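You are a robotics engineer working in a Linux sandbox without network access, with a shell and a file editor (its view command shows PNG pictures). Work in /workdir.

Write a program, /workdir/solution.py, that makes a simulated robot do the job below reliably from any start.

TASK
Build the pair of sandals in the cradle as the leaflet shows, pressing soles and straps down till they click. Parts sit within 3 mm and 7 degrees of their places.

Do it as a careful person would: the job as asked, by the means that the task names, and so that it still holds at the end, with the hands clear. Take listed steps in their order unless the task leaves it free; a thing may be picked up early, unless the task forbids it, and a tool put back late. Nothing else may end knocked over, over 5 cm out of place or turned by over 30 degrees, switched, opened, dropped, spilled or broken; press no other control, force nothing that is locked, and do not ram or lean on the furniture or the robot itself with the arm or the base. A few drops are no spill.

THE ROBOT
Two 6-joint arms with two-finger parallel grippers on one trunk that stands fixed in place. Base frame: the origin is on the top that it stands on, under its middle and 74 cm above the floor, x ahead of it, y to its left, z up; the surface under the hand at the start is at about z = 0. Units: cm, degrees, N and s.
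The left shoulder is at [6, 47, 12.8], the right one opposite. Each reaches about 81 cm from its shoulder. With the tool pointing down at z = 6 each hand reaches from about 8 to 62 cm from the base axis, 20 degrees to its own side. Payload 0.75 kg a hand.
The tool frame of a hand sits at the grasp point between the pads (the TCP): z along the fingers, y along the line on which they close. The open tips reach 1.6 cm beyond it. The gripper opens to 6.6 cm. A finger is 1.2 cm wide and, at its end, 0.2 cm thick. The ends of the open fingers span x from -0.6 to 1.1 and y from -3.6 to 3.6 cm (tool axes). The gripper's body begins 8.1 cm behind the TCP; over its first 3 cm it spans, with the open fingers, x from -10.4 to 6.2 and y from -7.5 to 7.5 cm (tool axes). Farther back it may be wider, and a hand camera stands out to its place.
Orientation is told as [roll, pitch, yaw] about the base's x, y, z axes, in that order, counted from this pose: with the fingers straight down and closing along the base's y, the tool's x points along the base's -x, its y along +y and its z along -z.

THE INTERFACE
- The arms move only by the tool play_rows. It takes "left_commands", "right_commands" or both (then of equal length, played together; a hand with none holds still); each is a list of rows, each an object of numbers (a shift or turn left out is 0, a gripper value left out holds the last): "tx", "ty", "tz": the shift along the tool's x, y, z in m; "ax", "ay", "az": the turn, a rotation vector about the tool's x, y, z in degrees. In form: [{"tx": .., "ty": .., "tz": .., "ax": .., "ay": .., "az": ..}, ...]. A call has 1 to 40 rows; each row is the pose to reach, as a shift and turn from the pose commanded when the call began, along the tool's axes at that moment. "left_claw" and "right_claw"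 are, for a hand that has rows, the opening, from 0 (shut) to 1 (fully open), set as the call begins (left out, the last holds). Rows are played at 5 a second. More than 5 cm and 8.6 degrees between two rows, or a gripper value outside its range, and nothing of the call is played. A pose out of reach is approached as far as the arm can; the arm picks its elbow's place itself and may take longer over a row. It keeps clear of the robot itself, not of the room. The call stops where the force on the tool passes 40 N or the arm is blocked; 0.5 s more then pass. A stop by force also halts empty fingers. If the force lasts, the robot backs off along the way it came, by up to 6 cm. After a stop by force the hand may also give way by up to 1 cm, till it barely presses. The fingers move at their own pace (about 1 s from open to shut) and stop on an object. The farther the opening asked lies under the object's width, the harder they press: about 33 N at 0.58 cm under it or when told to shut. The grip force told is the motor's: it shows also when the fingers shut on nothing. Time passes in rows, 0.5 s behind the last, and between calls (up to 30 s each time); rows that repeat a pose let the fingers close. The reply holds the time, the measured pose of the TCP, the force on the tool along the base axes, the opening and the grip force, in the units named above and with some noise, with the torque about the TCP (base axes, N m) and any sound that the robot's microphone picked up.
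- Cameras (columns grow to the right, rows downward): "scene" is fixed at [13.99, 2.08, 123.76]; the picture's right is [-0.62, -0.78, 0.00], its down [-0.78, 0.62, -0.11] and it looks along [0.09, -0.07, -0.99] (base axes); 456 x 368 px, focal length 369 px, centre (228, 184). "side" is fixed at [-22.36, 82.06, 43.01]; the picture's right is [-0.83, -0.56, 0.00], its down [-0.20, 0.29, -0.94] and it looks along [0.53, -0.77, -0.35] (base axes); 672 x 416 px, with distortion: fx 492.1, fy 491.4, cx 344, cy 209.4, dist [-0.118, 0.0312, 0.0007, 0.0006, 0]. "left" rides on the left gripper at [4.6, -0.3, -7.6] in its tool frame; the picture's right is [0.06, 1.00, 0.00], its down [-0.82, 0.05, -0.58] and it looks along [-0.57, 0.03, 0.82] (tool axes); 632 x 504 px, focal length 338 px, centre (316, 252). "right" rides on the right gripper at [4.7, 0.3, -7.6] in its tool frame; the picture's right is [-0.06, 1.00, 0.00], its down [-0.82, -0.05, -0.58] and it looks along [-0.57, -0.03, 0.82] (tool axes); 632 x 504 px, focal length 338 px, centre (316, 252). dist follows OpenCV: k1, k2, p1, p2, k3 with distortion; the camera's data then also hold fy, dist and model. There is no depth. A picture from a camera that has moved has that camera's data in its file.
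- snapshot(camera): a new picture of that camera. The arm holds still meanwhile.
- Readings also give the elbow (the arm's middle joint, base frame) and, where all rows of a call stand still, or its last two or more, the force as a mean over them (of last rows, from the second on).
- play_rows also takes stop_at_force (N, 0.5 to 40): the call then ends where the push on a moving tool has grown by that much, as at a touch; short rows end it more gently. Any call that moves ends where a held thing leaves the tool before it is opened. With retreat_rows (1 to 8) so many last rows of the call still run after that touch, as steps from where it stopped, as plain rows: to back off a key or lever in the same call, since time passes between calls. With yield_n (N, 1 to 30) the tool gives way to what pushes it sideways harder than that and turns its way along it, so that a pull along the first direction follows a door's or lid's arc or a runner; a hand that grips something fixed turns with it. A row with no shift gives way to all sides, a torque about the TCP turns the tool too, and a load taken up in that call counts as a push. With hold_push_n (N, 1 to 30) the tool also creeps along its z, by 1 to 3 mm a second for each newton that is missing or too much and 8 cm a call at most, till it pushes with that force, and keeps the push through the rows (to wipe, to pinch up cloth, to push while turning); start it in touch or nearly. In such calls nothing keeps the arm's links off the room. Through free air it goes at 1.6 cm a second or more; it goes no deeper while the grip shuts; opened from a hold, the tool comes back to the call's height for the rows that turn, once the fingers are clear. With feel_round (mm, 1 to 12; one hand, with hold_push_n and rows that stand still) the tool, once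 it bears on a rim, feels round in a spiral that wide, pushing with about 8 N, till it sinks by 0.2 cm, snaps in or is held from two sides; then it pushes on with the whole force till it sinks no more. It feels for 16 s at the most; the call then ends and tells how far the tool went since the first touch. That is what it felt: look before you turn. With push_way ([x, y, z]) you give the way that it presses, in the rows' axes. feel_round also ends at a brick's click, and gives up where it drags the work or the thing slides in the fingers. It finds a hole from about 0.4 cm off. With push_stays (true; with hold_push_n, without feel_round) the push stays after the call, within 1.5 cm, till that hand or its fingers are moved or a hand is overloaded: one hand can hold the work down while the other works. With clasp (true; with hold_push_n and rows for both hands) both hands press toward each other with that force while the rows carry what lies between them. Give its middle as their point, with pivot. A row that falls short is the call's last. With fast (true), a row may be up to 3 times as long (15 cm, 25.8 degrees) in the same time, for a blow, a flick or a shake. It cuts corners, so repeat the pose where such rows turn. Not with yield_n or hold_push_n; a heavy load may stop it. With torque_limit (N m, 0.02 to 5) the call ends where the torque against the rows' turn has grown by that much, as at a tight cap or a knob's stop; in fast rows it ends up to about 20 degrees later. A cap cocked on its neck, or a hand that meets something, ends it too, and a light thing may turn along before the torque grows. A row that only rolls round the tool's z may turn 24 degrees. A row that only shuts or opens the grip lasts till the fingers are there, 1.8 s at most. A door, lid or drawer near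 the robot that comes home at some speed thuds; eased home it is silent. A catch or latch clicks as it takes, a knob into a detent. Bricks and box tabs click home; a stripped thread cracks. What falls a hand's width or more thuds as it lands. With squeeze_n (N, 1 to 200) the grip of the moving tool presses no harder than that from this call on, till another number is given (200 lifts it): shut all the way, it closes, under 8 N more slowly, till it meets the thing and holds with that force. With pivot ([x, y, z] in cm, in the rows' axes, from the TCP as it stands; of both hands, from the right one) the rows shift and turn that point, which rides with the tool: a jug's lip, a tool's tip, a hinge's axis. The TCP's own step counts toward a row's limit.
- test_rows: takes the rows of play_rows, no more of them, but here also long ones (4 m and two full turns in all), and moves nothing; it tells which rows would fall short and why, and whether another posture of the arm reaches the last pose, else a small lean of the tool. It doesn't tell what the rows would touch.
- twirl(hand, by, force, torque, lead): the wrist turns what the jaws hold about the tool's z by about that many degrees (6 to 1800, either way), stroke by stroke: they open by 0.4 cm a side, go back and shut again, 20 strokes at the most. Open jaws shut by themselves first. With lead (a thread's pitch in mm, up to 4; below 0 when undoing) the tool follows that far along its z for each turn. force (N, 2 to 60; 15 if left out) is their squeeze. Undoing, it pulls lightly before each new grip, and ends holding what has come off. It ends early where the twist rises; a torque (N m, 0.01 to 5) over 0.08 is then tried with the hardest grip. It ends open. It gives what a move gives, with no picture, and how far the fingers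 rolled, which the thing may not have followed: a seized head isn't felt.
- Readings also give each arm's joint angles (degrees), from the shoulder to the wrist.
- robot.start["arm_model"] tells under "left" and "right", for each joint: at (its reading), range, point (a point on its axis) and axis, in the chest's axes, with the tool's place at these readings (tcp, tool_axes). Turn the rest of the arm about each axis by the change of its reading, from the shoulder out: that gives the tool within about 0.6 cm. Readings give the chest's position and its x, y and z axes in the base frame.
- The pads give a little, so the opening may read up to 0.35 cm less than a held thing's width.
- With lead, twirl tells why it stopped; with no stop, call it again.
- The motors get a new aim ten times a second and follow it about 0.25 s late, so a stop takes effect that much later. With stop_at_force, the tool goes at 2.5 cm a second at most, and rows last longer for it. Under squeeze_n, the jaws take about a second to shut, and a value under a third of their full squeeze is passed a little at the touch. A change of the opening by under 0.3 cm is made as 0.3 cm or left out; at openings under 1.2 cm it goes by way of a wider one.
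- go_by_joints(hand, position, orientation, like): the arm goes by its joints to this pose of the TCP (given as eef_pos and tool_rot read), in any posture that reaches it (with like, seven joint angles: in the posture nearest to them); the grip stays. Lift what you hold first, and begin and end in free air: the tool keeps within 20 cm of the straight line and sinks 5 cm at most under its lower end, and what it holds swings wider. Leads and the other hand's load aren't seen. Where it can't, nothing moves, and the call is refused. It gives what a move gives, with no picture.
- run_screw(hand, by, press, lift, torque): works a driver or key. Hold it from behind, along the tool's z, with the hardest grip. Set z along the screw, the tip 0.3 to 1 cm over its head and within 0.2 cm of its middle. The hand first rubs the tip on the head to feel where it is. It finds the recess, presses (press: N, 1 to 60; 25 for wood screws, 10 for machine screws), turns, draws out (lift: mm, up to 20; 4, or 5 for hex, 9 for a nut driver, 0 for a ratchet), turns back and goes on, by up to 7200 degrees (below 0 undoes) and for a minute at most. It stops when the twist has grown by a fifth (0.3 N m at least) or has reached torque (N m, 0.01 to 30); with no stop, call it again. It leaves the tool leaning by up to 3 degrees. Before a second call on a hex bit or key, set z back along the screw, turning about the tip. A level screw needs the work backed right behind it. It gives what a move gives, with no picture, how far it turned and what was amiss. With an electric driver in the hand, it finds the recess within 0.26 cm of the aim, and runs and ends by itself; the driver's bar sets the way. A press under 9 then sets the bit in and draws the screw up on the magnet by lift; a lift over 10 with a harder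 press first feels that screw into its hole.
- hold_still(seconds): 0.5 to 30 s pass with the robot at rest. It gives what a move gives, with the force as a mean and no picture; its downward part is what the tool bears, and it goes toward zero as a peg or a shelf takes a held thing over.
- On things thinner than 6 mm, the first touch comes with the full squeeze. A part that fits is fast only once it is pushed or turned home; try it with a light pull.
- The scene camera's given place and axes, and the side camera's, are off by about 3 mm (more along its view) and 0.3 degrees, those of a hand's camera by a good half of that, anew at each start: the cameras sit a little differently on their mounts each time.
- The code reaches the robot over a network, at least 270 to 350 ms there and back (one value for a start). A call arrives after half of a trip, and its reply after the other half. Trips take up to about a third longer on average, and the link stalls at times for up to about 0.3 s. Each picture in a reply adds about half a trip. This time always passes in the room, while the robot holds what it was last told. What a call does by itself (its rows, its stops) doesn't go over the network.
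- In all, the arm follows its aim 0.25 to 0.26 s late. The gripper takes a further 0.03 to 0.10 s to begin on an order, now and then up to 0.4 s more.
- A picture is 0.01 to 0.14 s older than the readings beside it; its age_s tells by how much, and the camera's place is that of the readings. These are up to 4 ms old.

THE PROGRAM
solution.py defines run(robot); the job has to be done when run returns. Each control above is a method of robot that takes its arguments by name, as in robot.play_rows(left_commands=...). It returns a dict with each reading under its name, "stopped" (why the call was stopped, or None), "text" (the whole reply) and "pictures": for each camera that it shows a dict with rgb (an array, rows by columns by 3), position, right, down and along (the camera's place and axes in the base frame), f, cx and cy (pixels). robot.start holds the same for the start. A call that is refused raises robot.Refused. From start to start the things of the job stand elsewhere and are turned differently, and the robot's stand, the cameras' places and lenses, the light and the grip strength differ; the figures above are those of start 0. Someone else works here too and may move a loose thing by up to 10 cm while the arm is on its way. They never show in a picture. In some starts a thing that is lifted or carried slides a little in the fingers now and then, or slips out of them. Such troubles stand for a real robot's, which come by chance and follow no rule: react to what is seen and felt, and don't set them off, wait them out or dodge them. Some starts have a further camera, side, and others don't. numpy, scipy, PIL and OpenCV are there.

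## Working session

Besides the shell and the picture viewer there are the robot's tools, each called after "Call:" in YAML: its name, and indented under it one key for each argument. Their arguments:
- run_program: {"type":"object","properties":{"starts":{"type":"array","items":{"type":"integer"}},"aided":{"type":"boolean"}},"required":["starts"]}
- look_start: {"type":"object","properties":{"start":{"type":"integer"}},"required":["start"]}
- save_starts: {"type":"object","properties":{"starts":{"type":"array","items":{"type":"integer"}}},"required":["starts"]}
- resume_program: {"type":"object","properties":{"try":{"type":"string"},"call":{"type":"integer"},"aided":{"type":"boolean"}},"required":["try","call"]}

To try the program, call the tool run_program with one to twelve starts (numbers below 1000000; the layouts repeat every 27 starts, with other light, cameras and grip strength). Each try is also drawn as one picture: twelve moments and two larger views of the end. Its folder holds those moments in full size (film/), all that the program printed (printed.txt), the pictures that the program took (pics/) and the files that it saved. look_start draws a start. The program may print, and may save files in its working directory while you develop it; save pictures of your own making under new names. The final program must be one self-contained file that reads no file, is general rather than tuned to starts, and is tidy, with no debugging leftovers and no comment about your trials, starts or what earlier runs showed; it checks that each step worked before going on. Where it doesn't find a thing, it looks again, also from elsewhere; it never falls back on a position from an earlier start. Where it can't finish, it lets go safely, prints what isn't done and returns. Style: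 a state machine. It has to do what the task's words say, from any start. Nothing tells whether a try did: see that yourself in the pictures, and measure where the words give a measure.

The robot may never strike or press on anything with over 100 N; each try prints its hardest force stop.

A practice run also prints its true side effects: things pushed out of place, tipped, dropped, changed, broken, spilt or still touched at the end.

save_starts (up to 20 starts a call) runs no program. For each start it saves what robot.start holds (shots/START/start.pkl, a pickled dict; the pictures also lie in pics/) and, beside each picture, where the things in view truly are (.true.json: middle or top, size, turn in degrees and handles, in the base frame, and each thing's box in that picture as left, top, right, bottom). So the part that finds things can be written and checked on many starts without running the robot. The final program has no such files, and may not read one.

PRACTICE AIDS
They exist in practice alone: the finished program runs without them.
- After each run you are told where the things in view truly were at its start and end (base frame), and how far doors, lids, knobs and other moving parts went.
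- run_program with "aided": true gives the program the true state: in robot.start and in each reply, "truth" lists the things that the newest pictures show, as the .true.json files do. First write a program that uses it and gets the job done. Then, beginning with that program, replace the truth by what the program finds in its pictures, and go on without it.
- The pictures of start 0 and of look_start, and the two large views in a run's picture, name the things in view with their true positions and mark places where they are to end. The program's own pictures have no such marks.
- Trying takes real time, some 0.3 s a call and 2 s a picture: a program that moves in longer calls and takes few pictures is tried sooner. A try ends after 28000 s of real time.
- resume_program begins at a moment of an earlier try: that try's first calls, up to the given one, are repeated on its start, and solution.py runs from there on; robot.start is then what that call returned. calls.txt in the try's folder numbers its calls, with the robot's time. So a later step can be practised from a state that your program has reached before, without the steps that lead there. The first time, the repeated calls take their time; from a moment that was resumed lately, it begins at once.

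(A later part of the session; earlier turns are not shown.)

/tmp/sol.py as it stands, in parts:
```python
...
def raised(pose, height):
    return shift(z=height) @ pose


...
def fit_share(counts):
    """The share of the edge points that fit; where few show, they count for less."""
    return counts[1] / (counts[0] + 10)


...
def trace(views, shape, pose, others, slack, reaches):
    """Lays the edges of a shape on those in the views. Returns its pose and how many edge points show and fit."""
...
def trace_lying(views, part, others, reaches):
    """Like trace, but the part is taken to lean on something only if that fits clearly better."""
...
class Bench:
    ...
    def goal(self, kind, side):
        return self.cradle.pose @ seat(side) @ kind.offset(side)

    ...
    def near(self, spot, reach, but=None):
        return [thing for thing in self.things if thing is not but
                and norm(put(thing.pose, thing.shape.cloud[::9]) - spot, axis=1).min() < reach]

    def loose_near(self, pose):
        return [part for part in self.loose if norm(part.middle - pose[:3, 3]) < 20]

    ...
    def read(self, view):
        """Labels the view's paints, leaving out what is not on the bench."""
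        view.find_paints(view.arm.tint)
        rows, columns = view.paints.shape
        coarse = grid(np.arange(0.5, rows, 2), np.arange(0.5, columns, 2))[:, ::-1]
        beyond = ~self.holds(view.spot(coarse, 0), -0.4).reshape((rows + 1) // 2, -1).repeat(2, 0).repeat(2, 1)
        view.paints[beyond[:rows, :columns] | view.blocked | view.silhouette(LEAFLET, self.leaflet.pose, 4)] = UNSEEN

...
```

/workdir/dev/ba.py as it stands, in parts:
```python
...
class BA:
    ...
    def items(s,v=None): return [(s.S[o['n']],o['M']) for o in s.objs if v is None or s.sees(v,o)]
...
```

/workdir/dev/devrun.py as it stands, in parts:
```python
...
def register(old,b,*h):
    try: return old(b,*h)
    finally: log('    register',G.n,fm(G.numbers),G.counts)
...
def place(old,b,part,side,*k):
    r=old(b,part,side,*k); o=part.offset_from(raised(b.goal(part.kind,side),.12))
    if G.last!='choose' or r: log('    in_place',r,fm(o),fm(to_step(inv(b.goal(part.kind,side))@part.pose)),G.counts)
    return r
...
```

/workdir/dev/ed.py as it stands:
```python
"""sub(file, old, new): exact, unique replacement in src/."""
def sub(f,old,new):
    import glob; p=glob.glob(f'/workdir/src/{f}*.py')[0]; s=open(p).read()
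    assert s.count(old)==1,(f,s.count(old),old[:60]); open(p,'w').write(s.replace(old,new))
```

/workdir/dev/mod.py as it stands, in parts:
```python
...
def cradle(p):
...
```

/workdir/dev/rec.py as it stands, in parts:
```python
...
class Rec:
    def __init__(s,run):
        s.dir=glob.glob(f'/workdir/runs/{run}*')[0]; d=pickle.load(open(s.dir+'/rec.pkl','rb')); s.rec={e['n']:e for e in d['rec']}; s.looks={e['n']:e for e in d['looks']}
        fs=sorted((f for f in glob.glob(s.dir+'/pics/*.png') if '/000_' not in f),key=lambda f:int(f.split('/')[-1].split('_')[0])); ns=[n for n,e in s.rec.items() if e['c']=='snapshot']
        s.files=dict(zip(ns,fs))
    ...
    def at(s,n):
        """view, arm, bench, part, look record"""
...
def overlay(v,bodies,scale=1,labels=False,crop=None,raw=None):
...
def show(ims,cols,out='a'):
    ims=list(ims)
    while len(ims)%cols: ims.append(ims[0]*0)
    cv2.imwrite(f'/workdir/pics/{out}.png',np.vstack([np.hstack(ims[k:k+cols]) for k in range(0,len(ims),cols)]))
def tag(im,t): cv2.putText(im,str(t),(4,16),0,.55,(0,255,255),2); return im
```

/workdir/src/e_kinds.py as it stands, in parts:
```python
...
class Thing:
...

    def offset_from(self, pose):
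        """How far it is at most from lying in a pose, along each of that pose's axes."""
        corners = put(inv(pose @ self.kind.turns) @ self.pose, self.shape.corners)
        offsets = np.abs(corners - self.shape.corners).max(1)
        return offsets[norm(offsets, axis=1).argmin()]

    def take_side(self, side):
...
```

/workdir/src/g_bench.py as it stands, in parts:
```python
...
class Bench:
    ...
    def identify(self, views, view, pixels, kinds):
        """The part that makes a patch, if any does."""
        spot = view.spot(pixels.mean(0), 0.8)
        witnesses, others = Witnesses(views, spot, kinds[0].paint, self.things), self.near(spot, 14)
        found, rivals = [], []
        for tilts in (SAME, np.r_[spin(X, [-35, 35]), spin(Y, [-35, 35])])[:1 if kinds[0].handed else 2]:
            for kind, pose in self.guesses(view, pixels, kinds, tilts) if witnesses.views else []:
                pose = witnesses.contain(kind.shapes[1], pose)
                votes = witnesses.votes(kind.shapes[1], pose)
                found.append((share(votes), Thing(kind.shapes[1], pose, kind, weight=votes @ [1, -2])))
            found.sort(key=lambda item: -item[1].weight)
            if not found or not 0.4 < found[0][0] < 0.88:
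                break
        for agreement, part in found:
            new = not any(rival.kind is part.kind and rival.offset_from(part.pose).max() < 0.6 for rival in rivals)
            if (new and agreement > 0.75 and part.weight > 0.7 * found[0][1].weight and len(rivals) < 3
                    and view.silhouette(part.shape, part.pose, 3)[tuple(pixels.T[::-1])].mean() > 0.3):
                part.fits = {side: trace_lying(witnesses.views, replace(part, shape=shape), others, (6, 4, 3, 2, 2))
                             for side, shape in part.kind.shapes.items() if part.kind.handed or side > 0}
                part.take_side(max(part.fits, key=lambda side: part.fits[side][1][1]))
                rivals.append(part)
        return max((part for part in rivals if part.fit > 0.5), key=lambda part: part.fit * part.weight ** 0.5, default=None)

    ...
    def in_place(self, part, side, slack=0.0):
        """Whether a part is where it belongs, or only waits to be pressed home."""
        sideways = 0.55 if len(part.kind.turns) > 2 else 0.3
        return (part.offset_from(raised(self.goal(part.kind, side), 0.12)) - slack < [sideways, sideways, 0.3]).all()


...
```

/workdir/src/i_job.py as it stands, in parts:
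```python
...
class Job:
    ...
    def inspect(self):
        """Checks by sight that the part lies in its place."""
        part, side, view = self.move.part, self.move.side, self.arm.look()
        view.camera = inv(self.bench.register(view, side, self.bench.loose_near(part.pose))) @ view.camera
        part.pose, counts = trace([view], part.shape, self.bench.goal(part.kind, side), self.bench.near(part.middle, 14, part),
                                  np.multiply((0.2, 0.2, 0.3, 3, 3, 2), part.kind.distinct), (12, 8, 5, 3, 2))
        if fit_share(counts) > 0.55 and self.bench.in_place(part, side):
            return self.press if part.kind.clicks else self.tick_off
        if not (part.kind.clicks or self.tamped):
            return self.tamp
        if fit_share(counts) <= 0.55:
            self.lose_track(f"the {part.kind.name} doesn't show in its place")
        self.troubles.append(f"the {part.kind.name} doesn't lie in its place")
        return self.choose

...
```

Call:
run_program:
  starts: [29,35,37,38,39,40,41,42,43,44]
  aided: true

```text
start 29: the program ran to its end; ended at 1337 s after 678 calls; force stops 0; side effects: none; picture: runs/026_start29/film.png
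truly, at the start (base frame, cm): left outsole middle [26.9, 13.3, 0.8], turned -18.0 degrees; heel cushion middle [27.7, 41.4, 0.8], turned 85.0 degrees; right outsole middle [27.8, -19.5, 0.8], turned -6.0 degrees; heel cushion middle [39.4, -59.7, 0.8], turned -167.0 degrees; left cork midsole middle [30.0, 24.4, 0.9], turned 2.0 degrees; left footbed middle [28.2, 33.7, 0.4], turned -1.0 degrees; heel strap middle [36.1, 42.2, 0.9], turned 129.0 degrees; ankle strap middle [54.3, 42.9, 0.8], turned 50.0 degrees; middle strap middle [56.7, 26.1, 0.8], turned -123.0 degrees; toe strap middle [42.4, 18.7, 0.8], turned 5.0 degrees; right cork midsole middle [18.3, -31.5, 0.9], turned -4.0 degrees; right footbed middle [26.0, -43.0, 0.4], turned -11.0 degrees; heel strap middle [24.6, -44.8, 1.4], turned 175.0 degrees; ankle strap middle [63.0, -42.7, 0.8], turned 107.0 degrees; middle strap middle [29.0, -53.1, 0.8], turned -94.0 degrees; toe strap middle [19.7, -54.7, 0.8], turned 64.0 degrees
truly, at the end (base frame, cm): left outsole middle [32.2, 2.5, 2.0], turned 0.0 degrees; heel cushion middle [25.9, 2.6, 3.4], turned -89.0 degrees; right outsole middle [32.3, -8.6, 2.0], turned 0.0 degrees; heel cushion middle [26.0, -8.6, 3.4], turned 73.0 degrees; left cork midsole middle [32.2, 2.5, 3.0], turned 0.0 degrees; left footbed middle [32.2, 2.6, 3.9], turned 0.0 degrees; heel strap middle [26.3, 2.7, 5.1], turned 1.0 degrees; ankle strap middle [31.5, 2.8, 5.4], turned 180.0 degrees; middle strap middle [34.4, 2.7, 4.9], turned 180.0 degrees; toe strap middle [37.4, 2.4, 4.5], turned 180.0 degrees; right cork midsole middle [32.3, -8.6, 3.0], turned 0.0 degrees; right footbed middle [32.3, -8.6, 3.9], turned 0.0 degrees; heel strap middle [26.4, -8.7, 5.1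], turned 0.0 degrees; ankle strap middle [31.6, -8.8, 5.4], turned -180.0 degrees; middle strap middle [34.5, -8.7, 4.9], turned -180.0 degrees; toe strap middle [37.4, -8.4, 4.5], turned 180.0 degrees
Both sandals are built.
calls 678 moves 20 troubles 1 1296s

start 35: the program ran to its end; ended at 1489 s after 751 calls; force stops 0; side effects: none; picture: runs/026_start35/film.png
truly, at the start (base frame, cm): left outsole middle [26.8, 20.4, 0.8], turned -4.0 degrees; heel cushion middle [12.1, 3.4, 0.8], turned -65.0 degrees; right outsole middle [16.8, -15.6, 0.8], turned 2.0 degrees; heel cushion middle [47.1, -43.3, 0.8], turned 20.0 degrees; left cork midsole middle [28.8, 30.5, 0.9], turned 2.0 degrees; left footbed middle [25.7, 39.6, 0.4], turned 0.0 degrees; heel strap middle [34.5, 43.7, 0.9], turned -125.0 degrees; ankle strap middle [24.1, 49.9, 0.8], turned 158.0 degrees; middle strap middle [8.4, 22.4, 0.8], turned 70.0 degrees; toe strap middle [42.1, 47.0, 2.0], turned 69.0 degrees; right cork midsole middle [24.5, -25.4, 0.9], turned -1.0 degrees; right footbed middle [25.7, -35.6, 0.4], turned 0.0 degrees; heel strap middle [20.9, -52.6, 0.9], turned -50.0 degrees; ankle strap middle [34.9, -34.0, 1.3], turned 27.0 degrees; middle strap middle [25.8, -34.1, 1.5], turned 47.0 degrees; toe strap middle [24.7, -42.3, 0.8], turned -20.0 degrees
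truly, at the end (base frame, cm): left outsole middle [27.2, 7.6, 2.0], turned 0.0 degrees; heel cushion middle [21.0, 7.5, 3.4], turned 143.0 degrees; right outsole middle [27.1, -3.5, 2.0], turned 1.0 degrees; heel cushion middle [20.9, -3.7, 3.4], turned 6.0 degrees; left cork midsole middle [27.2, 7.6, 3.0], turned 1.0 degrees; left footbed middle [27.2, 7.6, 3.9], turned 1.0 degrees; heel strap middle [21.4, 7.6, 5.1], turned 1.0 degrees; ankle strap middle [26.5, 7.8, 5.4], turned -180.0 degrees; middle strap middle [29.5, 7.8, 4.9], turned -180.0 degrees; toe strap middle [32.4, 7.5, 4.5], turned -179.0 degrees; right cork midsole middle [27.1, -3.5, 3.0], turned 0.0 degrees; right footbed middle [27.1, -3.6, 3.9], turned 1.0 degrees; heel strap middle [21.3, -3.7, 5.1], turned 1.0 degrees; ankle strap middle [26.5, -3.8, 5.4], turned -179.0 degrees; middle strap middle [29.4, -3.7, 4.9], turned -180.0 degrees; toe strap middle [32.3, -3.4, 4.5], turned -180.0 degrees
Both sandals are built.
calls 751 moves 24 troubles 2 1482s

start 37: the program ran to its end; ended at 1573 s after 799 calls; force stops 0; side effects: none; picture: runs/026_start37/film.png
truly, at the start (base frame, cm): left outsole middle [28.5, 13.9, 0.8], turned 5.0 degrees; right outsole middle [29.0, -20.1, 0.8], turned -4.0 degrees; heel cushion middle [56.2, -44.0, 0.8], turned -105.0 degrees; left cork midsole middle [26.8, 25.1, 0.9], turned -4.0 degrees; left footbed middle [25.5, 34.8, 0.4], turned 5.0 degrees; heel strap middle [38.8, 34.6, 0.9], turned 75.0 degrees; ankle strap middle [42.4, 16.6, 0.8], turned 6.0 degrees; middle strap middle [37.7, 44.9, 0.8], turned 77.0 degrees; toe strap middle [61.1, 36.8, 0.8], turned -7.0 degrees; right cork midsole middle [27.0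, -31.0, 0.9], turned -7.0 degrees; right footbed middle [24.7, -43.2, 0.4], turned 10.0 degrees; heel strap middle [57.0, -26.6, 0.9], turned -51.0 degrees; ankle strap middle [14.2, -1.4, 0.8], turned -142.0 degrees; middle strap middle [46.0, 3.1, 0.8], turned 82.0 degrees; toe strap middle [33.9, -54.7, 0.8], turned 166.0 degrees; sandal leaflet middle [61.7, -0.4, 13.3], turned -90.0 degrees
truly, at the end (base frame, cm): left outsole middle [32.2, 2.6, 2.0], turned 0.0 degrees; heel cushion middle [25.8, 2.6, 3.4], turned -101.0 degrees; right outsole middle [32.2, -8.6, 2.0], turned 0.0 degrees; heel cushion middle [26.0, -8.6, 3.4], turned 89.0 degrees; left cork midsole middle [32.2, 2.6, 3.0], turned 0.0 degrees; left footbed middle [32.2, 2.6, 3.9], turned 0.0 degrees; heel strap middle [26.3, 2.7, 5.1], turned 1.0 degrees; ankle strap middle [31.5, 2.8, 5.4], turned -180.0 degrees; middle strap middle [34.4, 2.8, 4.9], turned -180.0 degrees; toe strap middle [37.3, 2.5, 4.5], turned 180.0 degrees; right cork midsole middle [32.2, -8.6, 3.0], turned 0.0 degrees; right footbed middle [32.2, -8.6, 3.9], turned 0.0 degrees; heel strap middle [26.4, -8.7, 5.1], turned 0.0 degrees; ankle strap middle [31.5, -8.8, 5.4], turned 180.0 degrees; middle strap middle [34.4, -8.7, 4.9], turned -180.0 degrees; toe strap middle [37.4, -8.5, 4.5], turned -180.0 degrees
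Both sandals are built.
calls 799 moves 21 troubles 2 1554s

start 38: the program ran to its end; ended at 1525 s after 792 calls; force stops 0; side effects: none; picture: runs/026_start38/film.png
truly, at the start (base frame, cm): left outsole middle [17.6, 12.5, 0.8], turned 1.0 degrees; heel cushion middle [19.7, 23.3, 0.8], turned 52.0 degrees; right outsole middle [33.8, -24.1, 0.8], turned 162.0 degrees; heel cushion middle [47.2, -54.2, 0.8], turned -131.0 degrees; left cork midsole middle [33.4, 23.1, 0.9], turned -1.0 degrees; left footbed middle [23.7, 37.4, 0.4], turned -20.0 degrees; heel strap middle [29.9, 49.7, 0.9], turned 17.0 degrees; ankle strap middle [46.8, 0.8, 0.8], turned -102.0 degrees; middle strap middle [24.6, 35.8, 1.5], turned -172.0 degrees; toe strap middle [42.9, 47.8, 0.8], turned -27.0 degrees; right cork midsole middle [37.2, -54.4, 0.9], turned -103.0 degrees; right footbed middle [24.4, -39.1, 0.4], turned -6.0 degrees; heel strap middle [23.3, -56.3, 0.9], turned 107.0 degrees; ankle strap middle [10.2, -28.5, 0.8], turned 69.0 degrees; middle strap middle [59.7, -43.7, 0.8], turned 70.0 degrees; toe strap middle [58.4, -30.1, 0.8], turned 163.0 degrees
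truly, at the end (base frame, cm): left outsole middle [32.2, 2.6, 2.0], turned 0.0 degrees; heel cushion middle [26.0, 2.6, 3.4], turned -113.0 degrees; right outsole middle [32.2, -8.5, 2.0], turned 0.0 degrees; heel cushion middle [26.0, -8.5, 3.4], turned 98.0 degrees; left cork midsole middle [32.2, 2.6, 3.0], turned 0.0 degrees; left footbed middle [32.2, 2.6, 3.9], turned 0.0 degrees; heel strap middle [26.4, 2.7, 5.1], turned 0.0 degrees; ankle strap middle [31.5, 2.8, 5.4], turned 180.0 degrees; middle strap middle [34.5, 2.7, 4.9], turned -180.0 degrees; toe strap middle [37.4, 2.4, 4.5], turned 180.0 degrees; right cork midsole middle [32.2, -8.5, 3.0], turned 0.0 degrees; right footbed middle [32.2, -8.5, 3.9], turned -1.0 degrees; heel strap middle [26.4, -8.6, 5.1], turned 0.0 degrees; ankle strap middle [31.6, -8.7, 5.4], turned 180.0 degrees; middle strap middle [34.5, -8.7, 4.9], turned 180.0 degrees; toe strap middle [37.4, -8.4, 4.5], turned -180.0 degrees
Both sandals are built.
calls 792 moves 23 troubles 1 1534s

start 39: the program ran to its end; ended at 1643 s after 846 calls; force stops 0; side effects: none; picture: runs/026_start39/film.png
truly, at the start (base frame, cm): left outsole middle [28.1, 8.1, 0.8], turned 0.0 degrees; heel cushion middle [59.3, 18.3, 0.8], turned -163.0 degrees; right outsole middle [31.2, -26.0, 0.8], turned 5.0 degrees; heel cushion middle [42.4, -33.9, 0.8], turned 29.0 degrees; left cork midsole middle [32.5, 19.6, 0.9], turned 11.0 degrees; left footbed middle [33.1, 30.8, 0.4], turned 5.0 degrees; heel strap middle [47.2, 2.8, 1.0], turned -6.0 degrees; ankle strap middle [16.5, -6.6, 0.8], turned -162.0 degrees; middle strap middle [41.4, 33.6, 1.1], turned 24.0 degrees; toe strap middle [47.0, 26.7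, 2.0], turned 91.0 degrees; right cork midsole middle [30.7, -35.7, 0.9], turned 0.0 degrees; right footbed middle [26.2, -47.5, 0.4], turned -22.0 degrees; heel strap middle [37.8, -58.2, 0.9], turned -37.0 degrees; ankle strap middle [51.5, -12.3, 0.8], turned 134.0 degrees; middle strap middle [41.6, -47.4, 0.8], turned -64.0 degrees; toe strap middle [55.9, -45.7, 0.8], turned -19.0 degrees
truly, at the end (base frame, cm): left outsole middle [32.2, -2.4, 2.0], turned 0.0 degrees; heel cushion middle [26.0, -2.4, 3.4], turned 99.0 degrees; right outsole middle [32.2, -13.6, 2.0], turned 0.0 degrees; heel cushion middle [26.0, -13.6, 3.4], turned 33.0 degrees; left cork midsole middle [32.2, -2.4, 3.0], turned 0.0 degrees; left footbed middle [32.2, -2.4, 3.9], turned 0.0 degrees; heel strap middle [26.4, -2.3, 5.1], turned 0.0 degrees; ankle strap middle [31.5, -2.2, 5.4], turned -179.0 degrees; middle strap middle [34.4, -2.2, 4.9], turned -180.0 degrees; toe strap middle [37.4, -2.5, 4.5], turned 180.0 degrees; right cork midsole middle [32.2, -13.6, 3.0], turned 0.0 degrees; right footbed middle [32.2, -13.6, 3.9], turned 0.0 degrees; heel strap middle [26.4, -13.7, 5.1], turned -1.0 degrees; ankle strap middle [31.5, -13.8, 5.4], turned -180.0 degrees; middle strap middle [34.5, -13.8, 4.9], turned -180.0 degrees; toe strap middle [37.4, -13.5, 4.5], turned -179.0 degrees
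Both sandals are built.
calls 846 moves 25 troubles 4 1589s

start 40: the program ran to its end; ended at 1414 s after 723 calls; force stops 0; side effects: none; picture: runs/026_start40/film.png
truly, at the start (base frame, cm): left outsole middle [30.0, 14.8, 0.8], turned 0.0 degrees; heel cushion middle [56.3, 35.9, 0.8], turned -63.0 degrees; right outsole middle [30.8, -19.5, 0.8], turned 1.0 degrees; heel cushion middle [58.1, -46.4, 0.8], turned 67.0 degrees; left cork midsole middle [28.9, 24.9, 0.9], turned 10.0 degrees; left footbed middle [32.3, 35.6, 0.4], turned -7.0 degrees; heel strap middle [31.5, 47.7, 0.9], turned -12.0 degrees; ankle strap middle [62.0, 24.0, 0.8], turned -109.0 degrees; middle strap middle [39.7, 38.0, 1.2], turned 76.0 degrees; toe strap middle [27.6, 37.0, 1.5], turned 96.0 degrees; right cork midsole middle [29.4, -30.3, 0.9], turned 2.0 degrees; right footbed middle [31.8, -42.5, 0.4], turned -22.0 degrees; heel strap middle [31.1, -44.9, 1.2], turned -97.0 degrees; ankle strap middle [62.1, -32.6, 0.8], turned 93.0 degrees; middle strap middle [9.3, -28.6, 0.8], turned -9.0 degrees; toe strap middle [42.1, -30.1, 0.8], turned 42.0 degrees
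truly, at the end (base frame, cm): left outsole middle [32.3, 2.6, 2.0], turned -1.0 degrees; heel cushion middle [26.0, 2.7, 3.4], turned -69.0 degrees; right outsole middle [32.2, -8.6, 2.0], turned 0.0 degrees; heel cushion middle [26.0, -8.6, 3.4], turned 33.0 degrees; left cork midsole middle [32.3, 2.6, 3.0], turned 0.0 degrees; left footbed middle [32.3, 2.6, 3.9], turned -1.0 degrees; heel strap middle [26.4, 2.7, 5.1], turned 0.0 degrees; ankle strap middle [31.6, 2.8, 5.4], turned 179.0 degrees; middle strap middle [34.5, 2.7, 4.9], turned 180.0 degrees; toe strap middle [37.4, 2.4, 4.5], turned 180.0 degrees; right cork midsole middle [32.2, -8.6, 3.0], turned 0.0 degrees; right footbed middle [32.2, -8.6, 3.9], turned 0.0 degrees; heel strap middle [26.3, -8.6, 5.1], turned -1.0 degrees; ankle strap middle [31.5, -8.8, 5.4], turned 180.0 degrees; middle strap middle [34.4, -8.8, 4.9], turned -180.0 degrees; toe strap middle [37.3, -8.5, 4.5], turned 180.0 degrees
Both sandals are built.
calls 723 moves 22 troubles 0 1428s

start 41: the program ran to its end; ended at 1481 s after 766 calls; force stops 0; side effects: none; picture: runs/026_start41/film.png
truly, at the start (base frame, cm): left outsole middle [28.7, 14.5, 0.8], turned 7.0 degrees; heel cushion middle [56.8, 36.1, 0.8], turned -41.0 degrees; right outsole middle [23.4, -20.5, 0.8], turned -7.0 degrees; heel cushion middle [25.5, -57.1, 0.8], turned -48.0 degrees; left cork midsole middle [33.0, 24.7, 0.9], turned 6.0 degrees; left footbed middle [30.7, 34.6, 0.4], turned 0.0 degrees; heel strap middle [38.1, 45.0, 0.9], turned -130.0 degrees; ankle strap middle [46.9, 3.3, 0.8], turned 125.0 degrees; middle strap middle [15.0, 33.2, 0.8], turned -72.0 degrees; toe strap middle [25.1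, 48.9, 0.8], turned -53.0 degrees; right cork midsole middle [29.8, -30.1, 0.9], turned -1.0 degrees; right footbed middle [25.9, -45.2, 0.4], turned 5.0 degrees; heel strap middle [31.7, -42.4, 1.2], turned -110.0 degrees; ankle strap middle [39.9, -19.8, 0.8], turned -163.0 degrees; middle strap middle [41.7, -50.6, 0.8], turned -70.0 degrees; toe strap middle [60.9, -45.9, 0.8], turned 59.0 degrees
truly, at the end (base frame, cm): left outsole middle [32.2, 2.5, 2.0], turned 0.0 degrees; heel cushion middle [26.0, 2.5, 3.4], turned 167.0 degrees; right outsole middle [32.3, -8.6, 2.0], turned 0.0 degrees; heel cushion middle [26.0, -8.7, 3.4], turned -80.0 degrees; left cork midsole middle [32.2, 2.5, 3.0], turned 0.0 degrees; left footbed middle [32.2, 2.5, 3.9], turned 0.0 degrees; heel strap middle [26.4, 2.6, 5.1], turned 1.0 degrees; ankle strap middle [31.5, 2.7, 5.4], turned -180.0 degrees; middle strap middle [34.5, 2.7, 4.9], turned 180.0 degrees; toe strap middle [37.4, 2.4, 4.5], turned 179.0 degrees; right cork midsole middle [32.3, -8.6, 3.0], turned 0.0 degrees; right footbed middle [32.3, -8.6, 3.9], turned 1.0 degrees; heel strap middle [26.4, -8.8, 5.1], turned 0.0 degrees; ankle strap middle [31.6, -8.8, 5.4], turned -179.0 degrees; middle strap middle [34.5, -8.8, 4.9], turned -179.0 degrees; toe strap middle [37.4, -8.4, 4.5], turned -179.0 degrees
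Both sandals are built.
calls 766 moves 22 troubles 1 1505s

start 42: the program ran to its end; ended at 1300 s after 666 calls; force stops 0; side effects: none; picture: runs/026_start42/film.png
truly, at the start (base frame, cm): left outsole middle [30.7, 14.7, 0.8], turned 0.0 degrees; heel cushion middle [62.3, 18.8, 0.8], turned -146.0 degrees; right outsole middle [28.9, -20.8, 0.8], turned 3.0 degrees; heel cushion middle [59.7, -40.1, 0.8], turned -123.0 degrees; left cork midsole middle [24.1, 23.8, 0.9], turned 177.0 degrees; left footbed middle [25.6, 38.3, 0.4], turned 2.0 degrees; heel strap middle [33.4, 45.3, 0.9], turned 96.0 degrees; ankle strap middle [59.6, 42.3, 0.8], turned 60.0 degrees; middle strap middle [43.0, 16.4, 0.8], turned -1.0 degrees; toe strap middle [49.3, 46.7, 0.8], turned -42.0 degrees; right cork midsole middle [30.2, -31.1, 0.9], turned -5.0 degrees; right footbed middle [27.0, -42.0, 0.4], turned 0.0 degrees; heel strap middle [26.3, -54.0, 0.9], turned 61.0 degrees; ankle strap middle [21.8, -12.9, 2.9], turned 32.0 degrees; middle strap middle [52.5, -41.0, 0.8], turned 65.0 degrees; toe strap middle [35.4, -45.9, 1.2], turned -52.0 degrees
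truly, at the end (base frame, cm): left outsole middle [32.2, 2.6, 2.0], turned 0.0 degrees; heel cushion middle [25.9, 2.7, 3.4], turned 111.0 degrees; right outsole middle [32.1, -8.5, 2.0], turned 0.0 degrees; heel cushion middle [25.9, -8.5, 3.4], turned -169.0 degrees; left cork midsole middle [32.2, 2.6, 3.0], turned 0.0 degrees; left footbed middle [32.2, 2.6, 3.9], turned 0.0 degrees; heel strap middle [26.3, 2.8, 5.1], turned 0.0 degrees; ankle strap middle [31.5, 2.8, 5.4], turned 180.0 degrees; middle strap middle [34.4, 2.8, 4.9], turned 180.0 degrees; toe strap middle [37.4, 2.5, 4.5], turned 179.0 degrees; right cork midsole middle [32.1, -8.5, 3.0], turned 0.0 degrees; right footbed middle [32.1, -8.6, 3.9], turned 0.0 degrees; heel strap middle [26.3, -8.7, 5.1], turned -1.0 degrees; ankle strap middle [31.5, -8.8, 5.4], turned 180.0 degrees; middle strap middle [34.4, -8.7, 4.9], turned 180.0 degrees; toe strap middle [37.3, -8.4, 4.5], turned 180.0 degrees
Both sandals are built.
calls 666 moves 20 troubles 0 1325s

start 43: the program ran to its end; ended at 1430 s after 735 calls; force stops 0; side effects: none; picture: runs/026_start43/film.png
truly, at the start (base frame, cm): left outsole middle [58.5, 34.9, 0.8], turned 109.0 degrees; heel cushion middle [18.8, 47.6, 0.8], turned 71.0 degrees; right outsole middle [23.4, -21.0, 0.8], turned -4.0 degrees; heel cushion middle [34.8, -49.5, 0.8], turned -130.0 degrees; left cork midsole middle [12.7, 22.0, 0.9], turned 166.0 degrees; left footbed middle [33.4, 29.5, 0.4], turned -6.0 degrees; heel strap middle [45.1, 10.9, 1.6], turned 140.0 degrees; ankle strap middle [36.1, 28.9, 1.5], turned 177.0 degrees; middle strap middle [28.9, 16.1, 0.8], turned -88.0 degrees; toe strap middle [29.5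, 42.2, 0.8], turned 14.0 degrees; right cork midsole middle [31.8, -30.9, 0.9], turned 5.0 degrees; right footbed middle [29.2, -40.2, 0.4], turned -1.0 degrees; heel strap middle [27.5, -43.2, 1.1], turned -7.0 degrees; ankle strap middle [63.8, -32.9, 0.8], turned -28.0 degrees; middle strap middle [52.4, -35.2, 0.8], turned -97.0 degrees; toe strap middle [42.4, -52.0, 0.8], turned 166.0 degrees
truly, at the end (base frame, cm): left outsole middle [32.1, 2.5, 2.0], turned 0.0 degrees; heel cushion middle [25.9, 2.6, 3.4], turned -101.0 degrees; right outsole middle [32.2, -8.6, 2.0], turned 0.0 degrees; heel cushion middle [26.0, -8.6, 3.4], turned 102.0 degrees; left cork midsole middle [32.1, 2.5, 3.0], turned 0.0 degrees; left footbed middle [32.1, 2.5, 3.9], turned 0.0 degrees; heel strap middle [26.3, 2.7, 5.1], turned 0.0 degrees; ankle strap middle [31.5, 2.7, 5.4], turned 179.0 degrees; middle strap middle [34.4, 2.7, 4.9], turned 179.0 degrees; toe strap middle [37.3, 2.4, 4.5], turned 180.0 degrees; right cork midsole middle [32.2, -8.6, 3.0], turned -1.0 degrees; right footbed middle [32.2, -8.6, 3.9], turned 0.0 degrees; heel strap middle [26.4, -8.7, 5.1], turned -1.0 degrees; ankle strap middle [31.5, -8.8, 5.4], turned 179.0 degrees; middle strap middle [34.5, -8.8, 4.9], turned 180.0 degrees; toe strap middle [37.4, -8.5, 4.5], turned -180.0 degrees
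Both sandals are built.
calls 735 moves 22 troubles 0 1400s

start 44: the program ran to its end; ended at 1417 s after 738 calls; force stops 0; side effects: none; picture: runs/026_start44/film.png
truly, at the start (base frame, cm): left outsole middle [27.3, 13.9, 0.8], turned 8.0 degrees; heel cushion middle [30.8, 41.7, 0.8], turned -170.0 degrees; right outsole middle [23.1, -20.2, 0.8], turned -171.0 degrees; heel cushion middle [42.8, -54.2, 0.8], turned -121.0 degrees; left cork midsole middle [30.4, 23.8, 0.9], turned -1.0 degrees; left footbed middle [30.7, 34.6, 0.4], turned 0.0 degrees; heel strap middle [28.2, 48.0, 0.9], turned 10.0 degrees; ankle strap middle [40.2, 48.8, 0.8], turned -68.0 degrees; middle strap middle [56.8, 31.5, 0.8], turned -153.0 degrees; toe strap middle [25.0, 32.7, 1.4], turned -105.0 degrees; right cork midsole middle [21.4, -31.0, 0.9], turned -5.0 degrees; right footbed middle [34.0, -44.6, 0.4], turned 4.0 degrees; heel strap middle [64.3, -25.1, 0.9], turned -28.0 degrees; ankle strap middle [46.3, -4.8, 0.8], turned 133.0 degrees; middle strap middle [37.8, -33.7, 0.8], turned -108.0 degrees; toe strap middle [24.5, -48.1, 1.2], turned -160.0 degrees
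truly, at the end (base frame, cm): left outsole middle [32.1, 2.6, 2.0], turned 1.0 degrees; heel cushion middle [25.9, 2.5, 3.4], turned 35.0 degrees; right outsole middle [32.2, -8.5, 2.0], turned 0.0 degrees; heel cushion middle [26.0, -8.6, 3.4], turned 124.0 degrees; left cork midsole middle [32.1, 2.6, 3.0], turned 1.0 degrees; left footbed middle [32.1, 2.6, 3.9], turned 1.0 degrees; heel strap middle [26.3, 2.6, 5.1], turned 1.0 degrees; ankle strap middle [31.5, 2.8, 5.4], turned -180.0 degrees; middle strap middle [34.4, 2.8, 4.9], turned -180.0 degrees; toe strap middle [37.3, 2.5, 4.5], turned -179.0 degrees; right cork midsole middle [32.2, -8.5, 3.0], turned 0.0 degrees; right footbed middle [32.2, -8.5, 3.9], turned 0.0 degrees; heel strap middle [26.4, -8.7, 5.1], turned 0.0 degrees; ankle strap middle [31.6, -8.7, 5.4], turned 180.0 degrees; middle strap middle [34.5, -8.7, 4.9], turned 180.0 degrees; toe strap middle [37.4, -8.4, 4.5], turned -179.0 degrees
Both sandals are built.
calls 738 moves 21 troubles 0 1464s
```

```bash
cd /workdir; python3 dev/sm.py 026 2>&1 | grep -E "==|!!|OFF|unseen|rub0.[5-9]|rub[1-9]|->aside" | cut -c1-230; grep -h -c STOPPED runs/026*/log.txt; grep -h "heard" runs/02[56]*/log.txt | grep -v snap | head
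```

```text
== 026_start29
heel strap 1     @634 +35 go(l c0.5 w4.3 b-8) ins6 rub0.53 snap F24
heel strap -1    @676 +42 go(r c0.4 w4.3 b-8) !!638 approach heel strap isn't where it was go(r c0.5 w4.3 b-8) ins3 snap F24
== 026_start35
outsole -1       @142 +142 go(r c2.0 w5.0 b0) ins3 rub-0.14 OFF[0.06 0.02 0.33] rub9.00 OFF[0.18 0.13 0.53] go(r c3.5 w5.0 b0) ins3 rub0.02 
outsole 1        @200 +58 go(l c2.0 w5.0 b0) ins6 rub-0.08 OFF[0.10 0.05 0.33] rub9.00 OFF[0.08 0.10 0.38] go(l c3.4 w5.0 b0) ins3 rub0.09 
heel cushion 1   @322 +34 go(l c12.8 w2.3 b14) ins3 rub9.00 
toe strap -1     @497 +50 aside:toe(r c4.1 w5.5 b90) go(r c2.0 w5.5 b48) ins3 rub0.50 snap F20
== 026_start37
cork midsole 1   @188 +42 go(l c2.0 w5.0 b0) !!148 approach cork midsole isn't where it was go(l c2.0 w5.0 b0) ins3 rub0.10 snap F18
heel cushion -1  @261 +41 go(r c12.5 w2.3 b0) ins6 rub0.41 rub9.00 
middle strap -1  @599 +89 aside:mid(l c5.0 w0.3 b90) go(r c2.1 w5.3 b48) !!546 approach middle strap isn't where it was go(r c2.1 w5.3 b48) ins3 snap F21
ankle strap -1   @664 +65 go(l c4.8 w4.6 b68) ins12 rub1.71 rub1.74 ins12 snap F16
== 026_start38
outsole 1        @174 +51 go(l c2.0 w5.0 b0) ins3 rub-0.11 OFF[0.12 0.07 0.35] rub9.00 OFF[0.01 0.05 0.31] go(l c3.4 w5.0 b0) ins3 rub-0.00 
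middle strap -1  @602 +58 aside:mid(r c4.2 w5.3 b75) go(r c2.0 w5.3 b48) ins3 rub1.04 snap F24
== 026_start39
cork midsole -1  @254 +35 go(r c2.0 w5.0 b0) ins3 rub0.71 rub0.33 snap F13
toe strap -1     @451 +58 go(r c3.8 w5.5 b54) go(r c4.2 w5.5 b54) !!401 approach toe strap isn't where it was go(r c2.0 w5.5 b48) ins3 snap F17
toe strap 1      @554 +103 go(l c2.9 w5.5 b24) !!465 carry stopped in row 11 (left hand): held thing left the !!468 weigh_up toe strap isn't in fingers aside:toe(r c8.7 w5.5 b135) aside:toe(l c8.4 w5.5 b-120) go(l c2.0 w5.5 b-48) 
middle strap -1  @648 +66 aside:mid(r c4.4 w5.3 b105) go(r c2.0 w5.3 b48) !!606 approach middle strap isn't where it was go(r c2.0 w5.3 b48) ins6 snap F17
heel strap 1     @844 +59 go(r c3.6 w4.3 b-32) ins24 rub0.51 rub-0.03 snap F22
== 026_start40
toe strap -1     @457 +54 aside:toe(r c4.5 w0.3 b90) go(r c2.0 w5.5 b48) ins6 rub0.99 snap F24
== 026_start41
outsole 1        @174 +54 go(l c2.0 w5.0 b0) ins6 rub-0.07 OFF[0.12 0.05 0.35] rub9.00 OFF[0.13 0.09 0.45] go(l c3.4 w5.0 b0) ins3 rub0.10 
middle strap 1   @567 +79 aside:mid(l c4.4 w5.3 b120) go(l c2.0 w5.3 b48) ins21 rub1.22 rub0.79 rub0.41 snap F27
heel strap 1     @731 +36 go(l c0.5 w4.3 b-8) ins6 rub1.15 rub0.47 snap F23
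== 026_start42
toe strap 1      @453 +52 go(l c4.8 w5.5 b42) ins15 rub0.51 rub0.16 snap F26
== 026_start43
== 026_start44
middle strap 1   @523 +64 aside:mid(l c4.1 w5.3 b105) go(l c2.0 w5.3 b48) ins9 rub1.18 rub0.89 rub0.30 snap F19
ankle strap 1    @645 +41 go(l c1.5 w4.6 b54) ins9 rub0.50 rub0.26 snap F27
0
0
0
0
1
0
0
0
0
0
```

```bash
cd /workdir/dev; cat > e1.py <<'E'
from ed import sub
sub('e_k','''    def offset_from(self, pose):
        """How far it is at most from lying in a pose, along each of that pose's axes."""
        corners = put(inv(pose @ self.kind.turns) @ self.pose, self.shape.corners)
        offsets = np.abs(corners - self.shape.corners).max(1)
        return offsets[norm(offsets, axis=1).argmin()]
''','''    def offsets_from(self, pose):
        """How far its corners are from where they would lie in a pose, or in one that comes to the same."""
        offsets = put(self.pose, self.shape.corners) - put(pose @ self.kind.turns, self.shape.corners)
        return offsets[norm(offsets, axis=2).max(1).argmin()]
''')
sub('g_','rival.offset_from(part.pose).max() < 0.6','np.abs(rival.offsets_from(part.pose)).max() < 0.6')
sub('g_','''        return (part.offset_from(raised(self.goal(part.kind, side), 0.12)) - slack < [sideways, sideways, 0.3]).all()
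''','''        return (np.abs(part.offsets_from(self.goal(part.kind, side))) - slack < [sideways, sideways, 0.42]).all()
''')
E
python3 e1.py; sed -i 's/o=part.offset_from(raised(b.goal(part.kind,side),.12))/o=np.abs(part.offsets_from(b.goal(part.kind,side))).max(0)/' devrun.py; grep -n offset_from *.py ../src/*.py; grep -h "in_place" ../runs/02[356]*/log.txt | awk '{print}' | grep False
```

```text
e1.py:2:sub('e_k','''    def offset_from(self, pose):
e1.py:12:sub('g_','rival.offset_from(part.pose).max() < 0.6','np.abs(rival.offsets_from(part.pose)).max() < 0.6')
e1.py:13:sub('g_','''        return (part.offset_from(raised(self.goal(part.kind, side), 0.12)) - slack < [sideways, sideways, 0.3]).all()
fallback_024.py:1008:    def offset_from(self, pose):
fallback_024.py:1488:            new = not any(rival.kind is part.kind and rival.offset_from(part.pose).max() < 0.6 for rival in rivals)
fallback_024.py:1606:        return (part.offset_from(raised(self.goal(part.kind, side), 0.12)) - slack < [sideways, sideways, 0.3]).all()
    in_place False [0.06 0.07 0.34] [-0.06 -0.04 -0.02 0.89 1.22 -0.04] [96 85]
    in_place False [0.09 0.07 0.35] [-0.09 -0.02 -0.04 1.48 0.99 -0.09] [93 81]
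    in_place False [0.06 0.02 0.33] [-0.06 0.01 -0.04 -0.03 1.19 0.12] [98 86]
    in_place False [0.18 0.13 0.53] [0.10 -0.03 0.08 3.35 2.80 0.23] [154 114]
    in_place False [0.10 0.05 0.33] [-0.10 -0.03 -0.04 0.42 1.11 -0.03] [93 79]
    in_place False [0.08 0.10 0.38] [0.03 -0.05 0.04 -2.30 1.66 -0.33] [155 123]
    in_place False [0.12 0.07 0.35] [-0.12 -0.04 -0.06 1.15 0.92 0.05] [95 85]
    in_place False [0.01 0.05 0.31] [-0.01 -0.01 -0.01 -2.01 0.73 0.01] [149 127]
    in_place False [0.12 0.05 0.35] [-0.12 -0.03 -0.06 0.63 1.05 0.02] [98 85]
    in_place False [0.13 0.09 0.45] [0.07 -0.04 0.04 -2.56 2.14 -0.25] [157 121]
```

```bash
cd /workdir/dev; grep -n -B2 "in_place False" ../runs/026_start35/log.txt | cut -c1-120; cat > t1.py <<'E'
from rec import *
import re
R=Rec('026_start35'); ims=[]
txt=open(R.dir+'/log.txt').read()
for n in [int(x) for x in re.findall(r'register (\d+).*\n.*in_place False',txt)][:2]:
    v,a,B,part,L=R.at(n); side=L['side']
    print(n,[(t['name'],t['centre'],t['tilt'],t.get('foot_top_z')) for t in L['truth'] if 'outsole' in t['name']])
    v.camera=inv(B.register(v,side,B.loose_near(part.pose)))@v.camera
    ims.append(tag(overlay(v,[(part.shape,B.goal(part.kind,side)),(CRADLE,B.cradle.pose)],1),n))
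show(ims,2)
E
python3 t1.py
```

```text
24-  inspect @112 268s
25-    register 113 [-0.09 -0.05 -0.01 0.08 0.15 0.12 0.00 0.00 0.00 0.00 0.00 0.00] [130 125]
26:    in_place False [0.06 0.02 0.33] [-0.06 0.01 -0.04 -0.03 1.19 0.12] [98 86]
--
31-  inspect @121 280s
32-    register 122 [-0.02 -0.02 0.02 0.12 -0.02 -0.01 0.00 0.00 0.00 0.00 0.00 0.00] [346 323]
33:    in_place False [0.18 0.13 0.53] [0.10 -0.03 0.08 3.35 2.80 0.23] [154 114]
--
72-  inspect @170 351s
73-    register 171 [-0.02 -0.00 -0.02 -0.08 0.12 -0.05 0.00 0.00 0.00 -0.00 -0.06 0.13] [168 155]
74:    in_place False [0.10 0.05 0.33] [-0.10 -0.03 -0.04 0.42 1.11 -0.03] [93 79]
--
79-  inspect @179 372s
80-    register 180 [-0.04 0.02 -0.03 0.04 0.06 0.14 0.00 0.00 0.00 -0.03 -0.02 -0.07] [486 400]
81:    in_place False [0.08 0.10 0.38] [0.03 -0.05 0.04 -2.30 1.66 -0.33] [155 123]
113 [('left outsole', [26.8, 20.4, 0.8], 0, [0.0, 1.6]), ('right outsole', [27.3, -3.5, 2.0], 0, [1.2, 2.8])]
122 [('left outsole', [26.8, 20.4, 0.8], 0, [0.0, 1.6]), ('right outsole', [27.2, -3.6, 2.0], 0, [1.2, 2.8])]
```

View /workdir/pics/a.png

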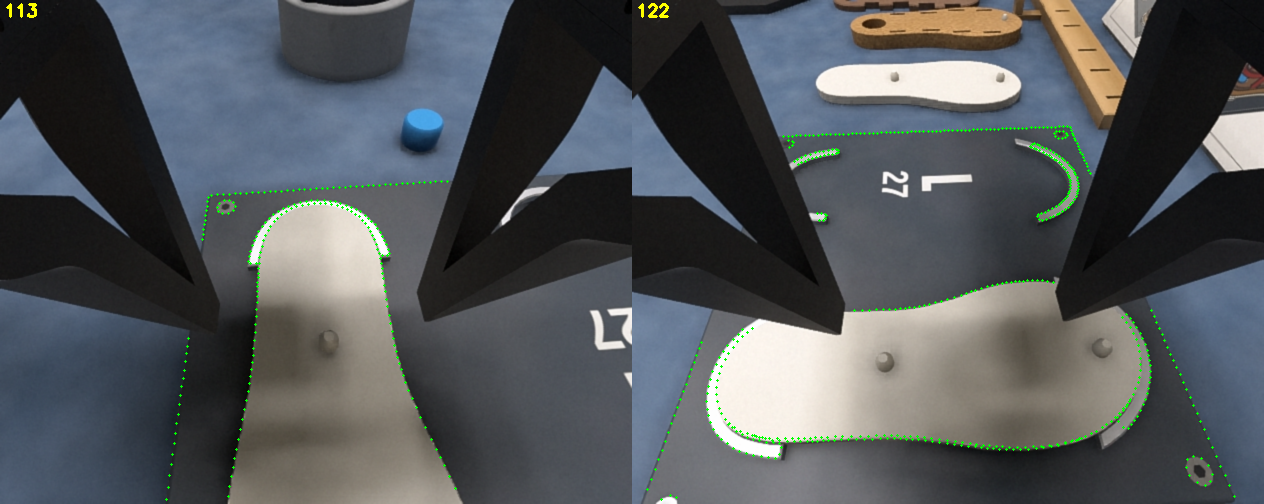

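```bash
cd /workdir/dev; cat > t1.py <<'E'
from rec import *
import re,os
for d in sorted(glob.glob('/workdir/runs/02[356]*')):
    if not os.path.exists(d+'/rec.pkl'): continue
    R=Rec(os.path.basename(d)); out=[]
    for n,L in R.looks.items():
        if L['state']!='inspect' or L['part'][0] not in (0,2): continue
        v,a,B,part,L=R.at(n); side=L['side']; goal=B.goal(part.kind,side)
        v.camera=inv(B.register(v,side,B.loose_near(part.pose)))@v.camera
        oth=B.near(put(goal,part.shape.middle),14,part)
        p0,c0=trace([v],part.shape,goal,oth,np.multiply((0.2,0.2,0.3,3,3,2),part.kind.distinct),(12,8,5,3,2))
        p1,c1=trace_lying([v],replace(part,pose=goal),oth,(12,8,5,3,2))
        p2,c2=trace_lying([v],replace(part,pose=goal),oth,(5,3,2))
        o=lambda p:np.abs(replace(part,pose=p).offsets_from(goal)).max(0)
        print(d[-11:],n,part.kind.name[:7],*[f'| {fit_share(c):.2f} {o(p)}' for p,c in((p0,c0),(p1,c1),(p2,c2))])
E
python3 t1.py > /tmp/o.txt; grep outsole /tmp/o.txt | awk '{print}' | cut -c1-110 | awk -F'|' '{split($3,a," "); split($4,b," "); if (a[1]<0.8||b[1]<0.8) print}' | head -30; echo; grep "heel cu" /tmp/o.txt | awk -F'|' '{split($2,c," ");split($3,a," "); split($4,b," "); if (c[1]<0.62||a[1]<0.62||b[1]<0.62) print}' | head -20; wc -l /tmp/o.txt
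```

```text
023_start18 132 outsole | 0.80 [0.06 0.07 0.22] | 0.81 [0.06 0.1  0.26] | 0.73 [0.01 0.05 0.03]
023_start18 143 outsole | 0.78 [0.02 0.09 0.08] | 0.74 [0.01 0.08 0.02] | 0.74 [0.01 0.08 0.02]
023_start18 171 outsole | 0.80 [0.09 0.08 0.12] | 0.76 [0.12 0.05 0.02] | 0.85 [0.07 0.08 0.07]
025_start35 146 outsole | 0.67 [0.02 0.03 0.06] | 0.67 [0.04 0.02 0.04] | 0.68 [0.04 0.02 0.04]
026_start35 122 outsole | 0.70 [0.18 0.13 0.56] | 0.78 [0.03 0.1  0.02] | 0.72 [0.02 0.07 0.01]
026_start35 171 outsole | 0.77 [0.1  0.05 0.21] | 0.67 [0.17 0.04 0.01] | 0.70 [0.14 0.03 0.01]
026_start35 180 outsole | 0.75 [0.08 0.1  0.33] | 0.67 [0.07 0.05 0.03] | 0.70 [0.04 0.08 0.01]
026_start37 121 outsole | 0.81 [0.05 0.07 0.17] | 0.76 [0.1  0.08 0.05] | 0.87 [0.09 0.06 0.08]
026_start38 154 outsole | 0.80 [0.01 0.05 0.19] | 0.71 [0.03 0.01 0.01] | 0.90 [0.03 0.04 0.1 ]
026_start39 177 outsole | 0.81 [0.12 0.06 0.1 ] | 0.79 [0.15 0.08 0.01] | 0.78 [0.15 0.08 0.01]
026_start41 145 outsole | 0.79 [0.12 0.05 0.23] | 0.79 [0.14 0.07 0.27] | 0.78 [0.13 0.09 0.28]
026_start41 154 outsole | 0.72 [0.13 0.09 0.41] | 0.73 [0.16 0.1  0.45] | 0.66 [0.03 0.03 0.  ]

025_start33 235 heel cu | 0.61 [0.07 0.01 0.1 ] | 0.70 [0.07 0.01 0.19] | 0.74 [0.06 0.01 0.19]
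025_start34 241 heel cu | 0.53 [0.04 0.02 0.03] | 0.55 [0.02 0.04 0.12] | 0.56 [0.01 0.03 0.08]
025_start36 236 heel cu | 0.51 [0.03 0.03 0.06] | 0.71 [0.11 0.61 1.2 ] | 0.57 [0.02 0.07 0.14]
025_start36 297 heel cu | 0.61 [0.02 0.05 0.03] | 0.61 [0.02 0.07 0.08] | 0.62 [0.02 0.07 0.07]
026_start35 313 heel cu | 0.51 [0.   0.06 0.1 ] | 0.61 [0.02 0.06 0.2 ] | 0.61 [0.02 0.06 0.21]
026_start37 252 heel cu | 0.49 [0.01 0.04 0.  ] | 0.80 [0.32 0.13 0.49] | 0.50 [0.   0.04 0.03]
026_start38 272 heel cu | 0.63 [0.02 0.08 0.03] | 0.57 [0.09 0.08 0.15] | 0.61 [0.05 0.08 0.11]
026_start38 312 heel cu | 0.61 [0.04 0.02 0.03] | 0.71 [0.2  0.3  0.71] | 0.59 [0.06 0.04 0.15]
026_start39 282 heel cu | 0.57 [0.04 0.03 0.05] | 0.54 [0.01 0.05 0.12] | 0.57 [0.02 0.05 0.1 ]
82 /tmp/o.txt
```

```bash
cd /workdir/dev; cat > e1.py <<'E'
from ed import sub
sub('i_','''        part.pose, counts = trace([view], part.shape, self.bench.goal(part.kind, side), self.bench.near(part.middle, 14, part),
                                  np.multiply((0.2, 0.2, 0.3, 3, 3, 2), part.kind.distinct), (12, 8, 5, 3, 2))
''','''        part.pose = self.bench.goal(part.kind, side)
        part.pose, counts = trace_lying([view], part, self.bench.near(part.middle, 14, part), (5, 3, 2))
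''')
E
python3 e1.py; cat > t1.py <<'E'
from rec import *
import re,os
out={}
for d in sorted(glob.glob('/workdir/runs/02[356]*')):
    if not os.path.exists(d+'/rec.pkl'): continue
    R=Rec(os.path.basename(d))
    for n,L in R.looks.items():
        if L['state']!='inspect' or L['part'][0] in (0,2): continue
        v,a,B,part,L=R.at(n); side=L['side']; goal=B.goal(part.kind,side)
        v.camera=inv(B.register(v,side,B.loose_near(part.pose)))@v.camera
        oth=B.near(put(goal,part.shape.middle),14,part)
        p2,c2=trace_lying([v],replace(part,pose=goal),oth,(5,3,2))
        p1,c1=trace_lying([v],replace(part,pose=raised(goal,.12)),oth,(5,3,2))
        o=lambda p:np.abs(replace(part,pose=p).offsets_from(goal)).max(0)
        out.setdefault(part.kind.name,[]).append([fit_share(c2),*o(p2),fit_share(c1),*o(p1)])
for k,v in out.items(): print(k,len(v)); print(np.percentile(v,[0,10,50,90,100],axis=0))
E
python3 t1.py
```

```text
cork midsole 34
[[0.45 0.02 0.01 0.08 0.5  0.02 0.01 0.09]
 [0.94 0.03 0.03 0.1  0.94 0.03 0.03 0.11]
 [0.96 0.06 0.08 0.15 0.96 0.06 0.08 0.15]
 [0.96 0.1  0.11 0.17 0.96 0.1  0.11 0.17]
 [0.96 0.14 0.13 0.19 0.96 0.15 0.15 0.19]]
footbed 33
[[0.82 0.01 0.01 0.01 0.81 0.01 0.01 0.01]
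 [0.87 0.02 0.03 0.04 0.87 0.02 0.03 0.04]
 [0.9  0.03 0.05 0.08 0.9  0.03 0.05 0.08]
 [0.92 0.07 0.08 0.1  0.92 0.07 0.08 0.1 ]
 [0.94 0.1  0.13 0.12 0.94 0.1  0.13 0.12]]
```

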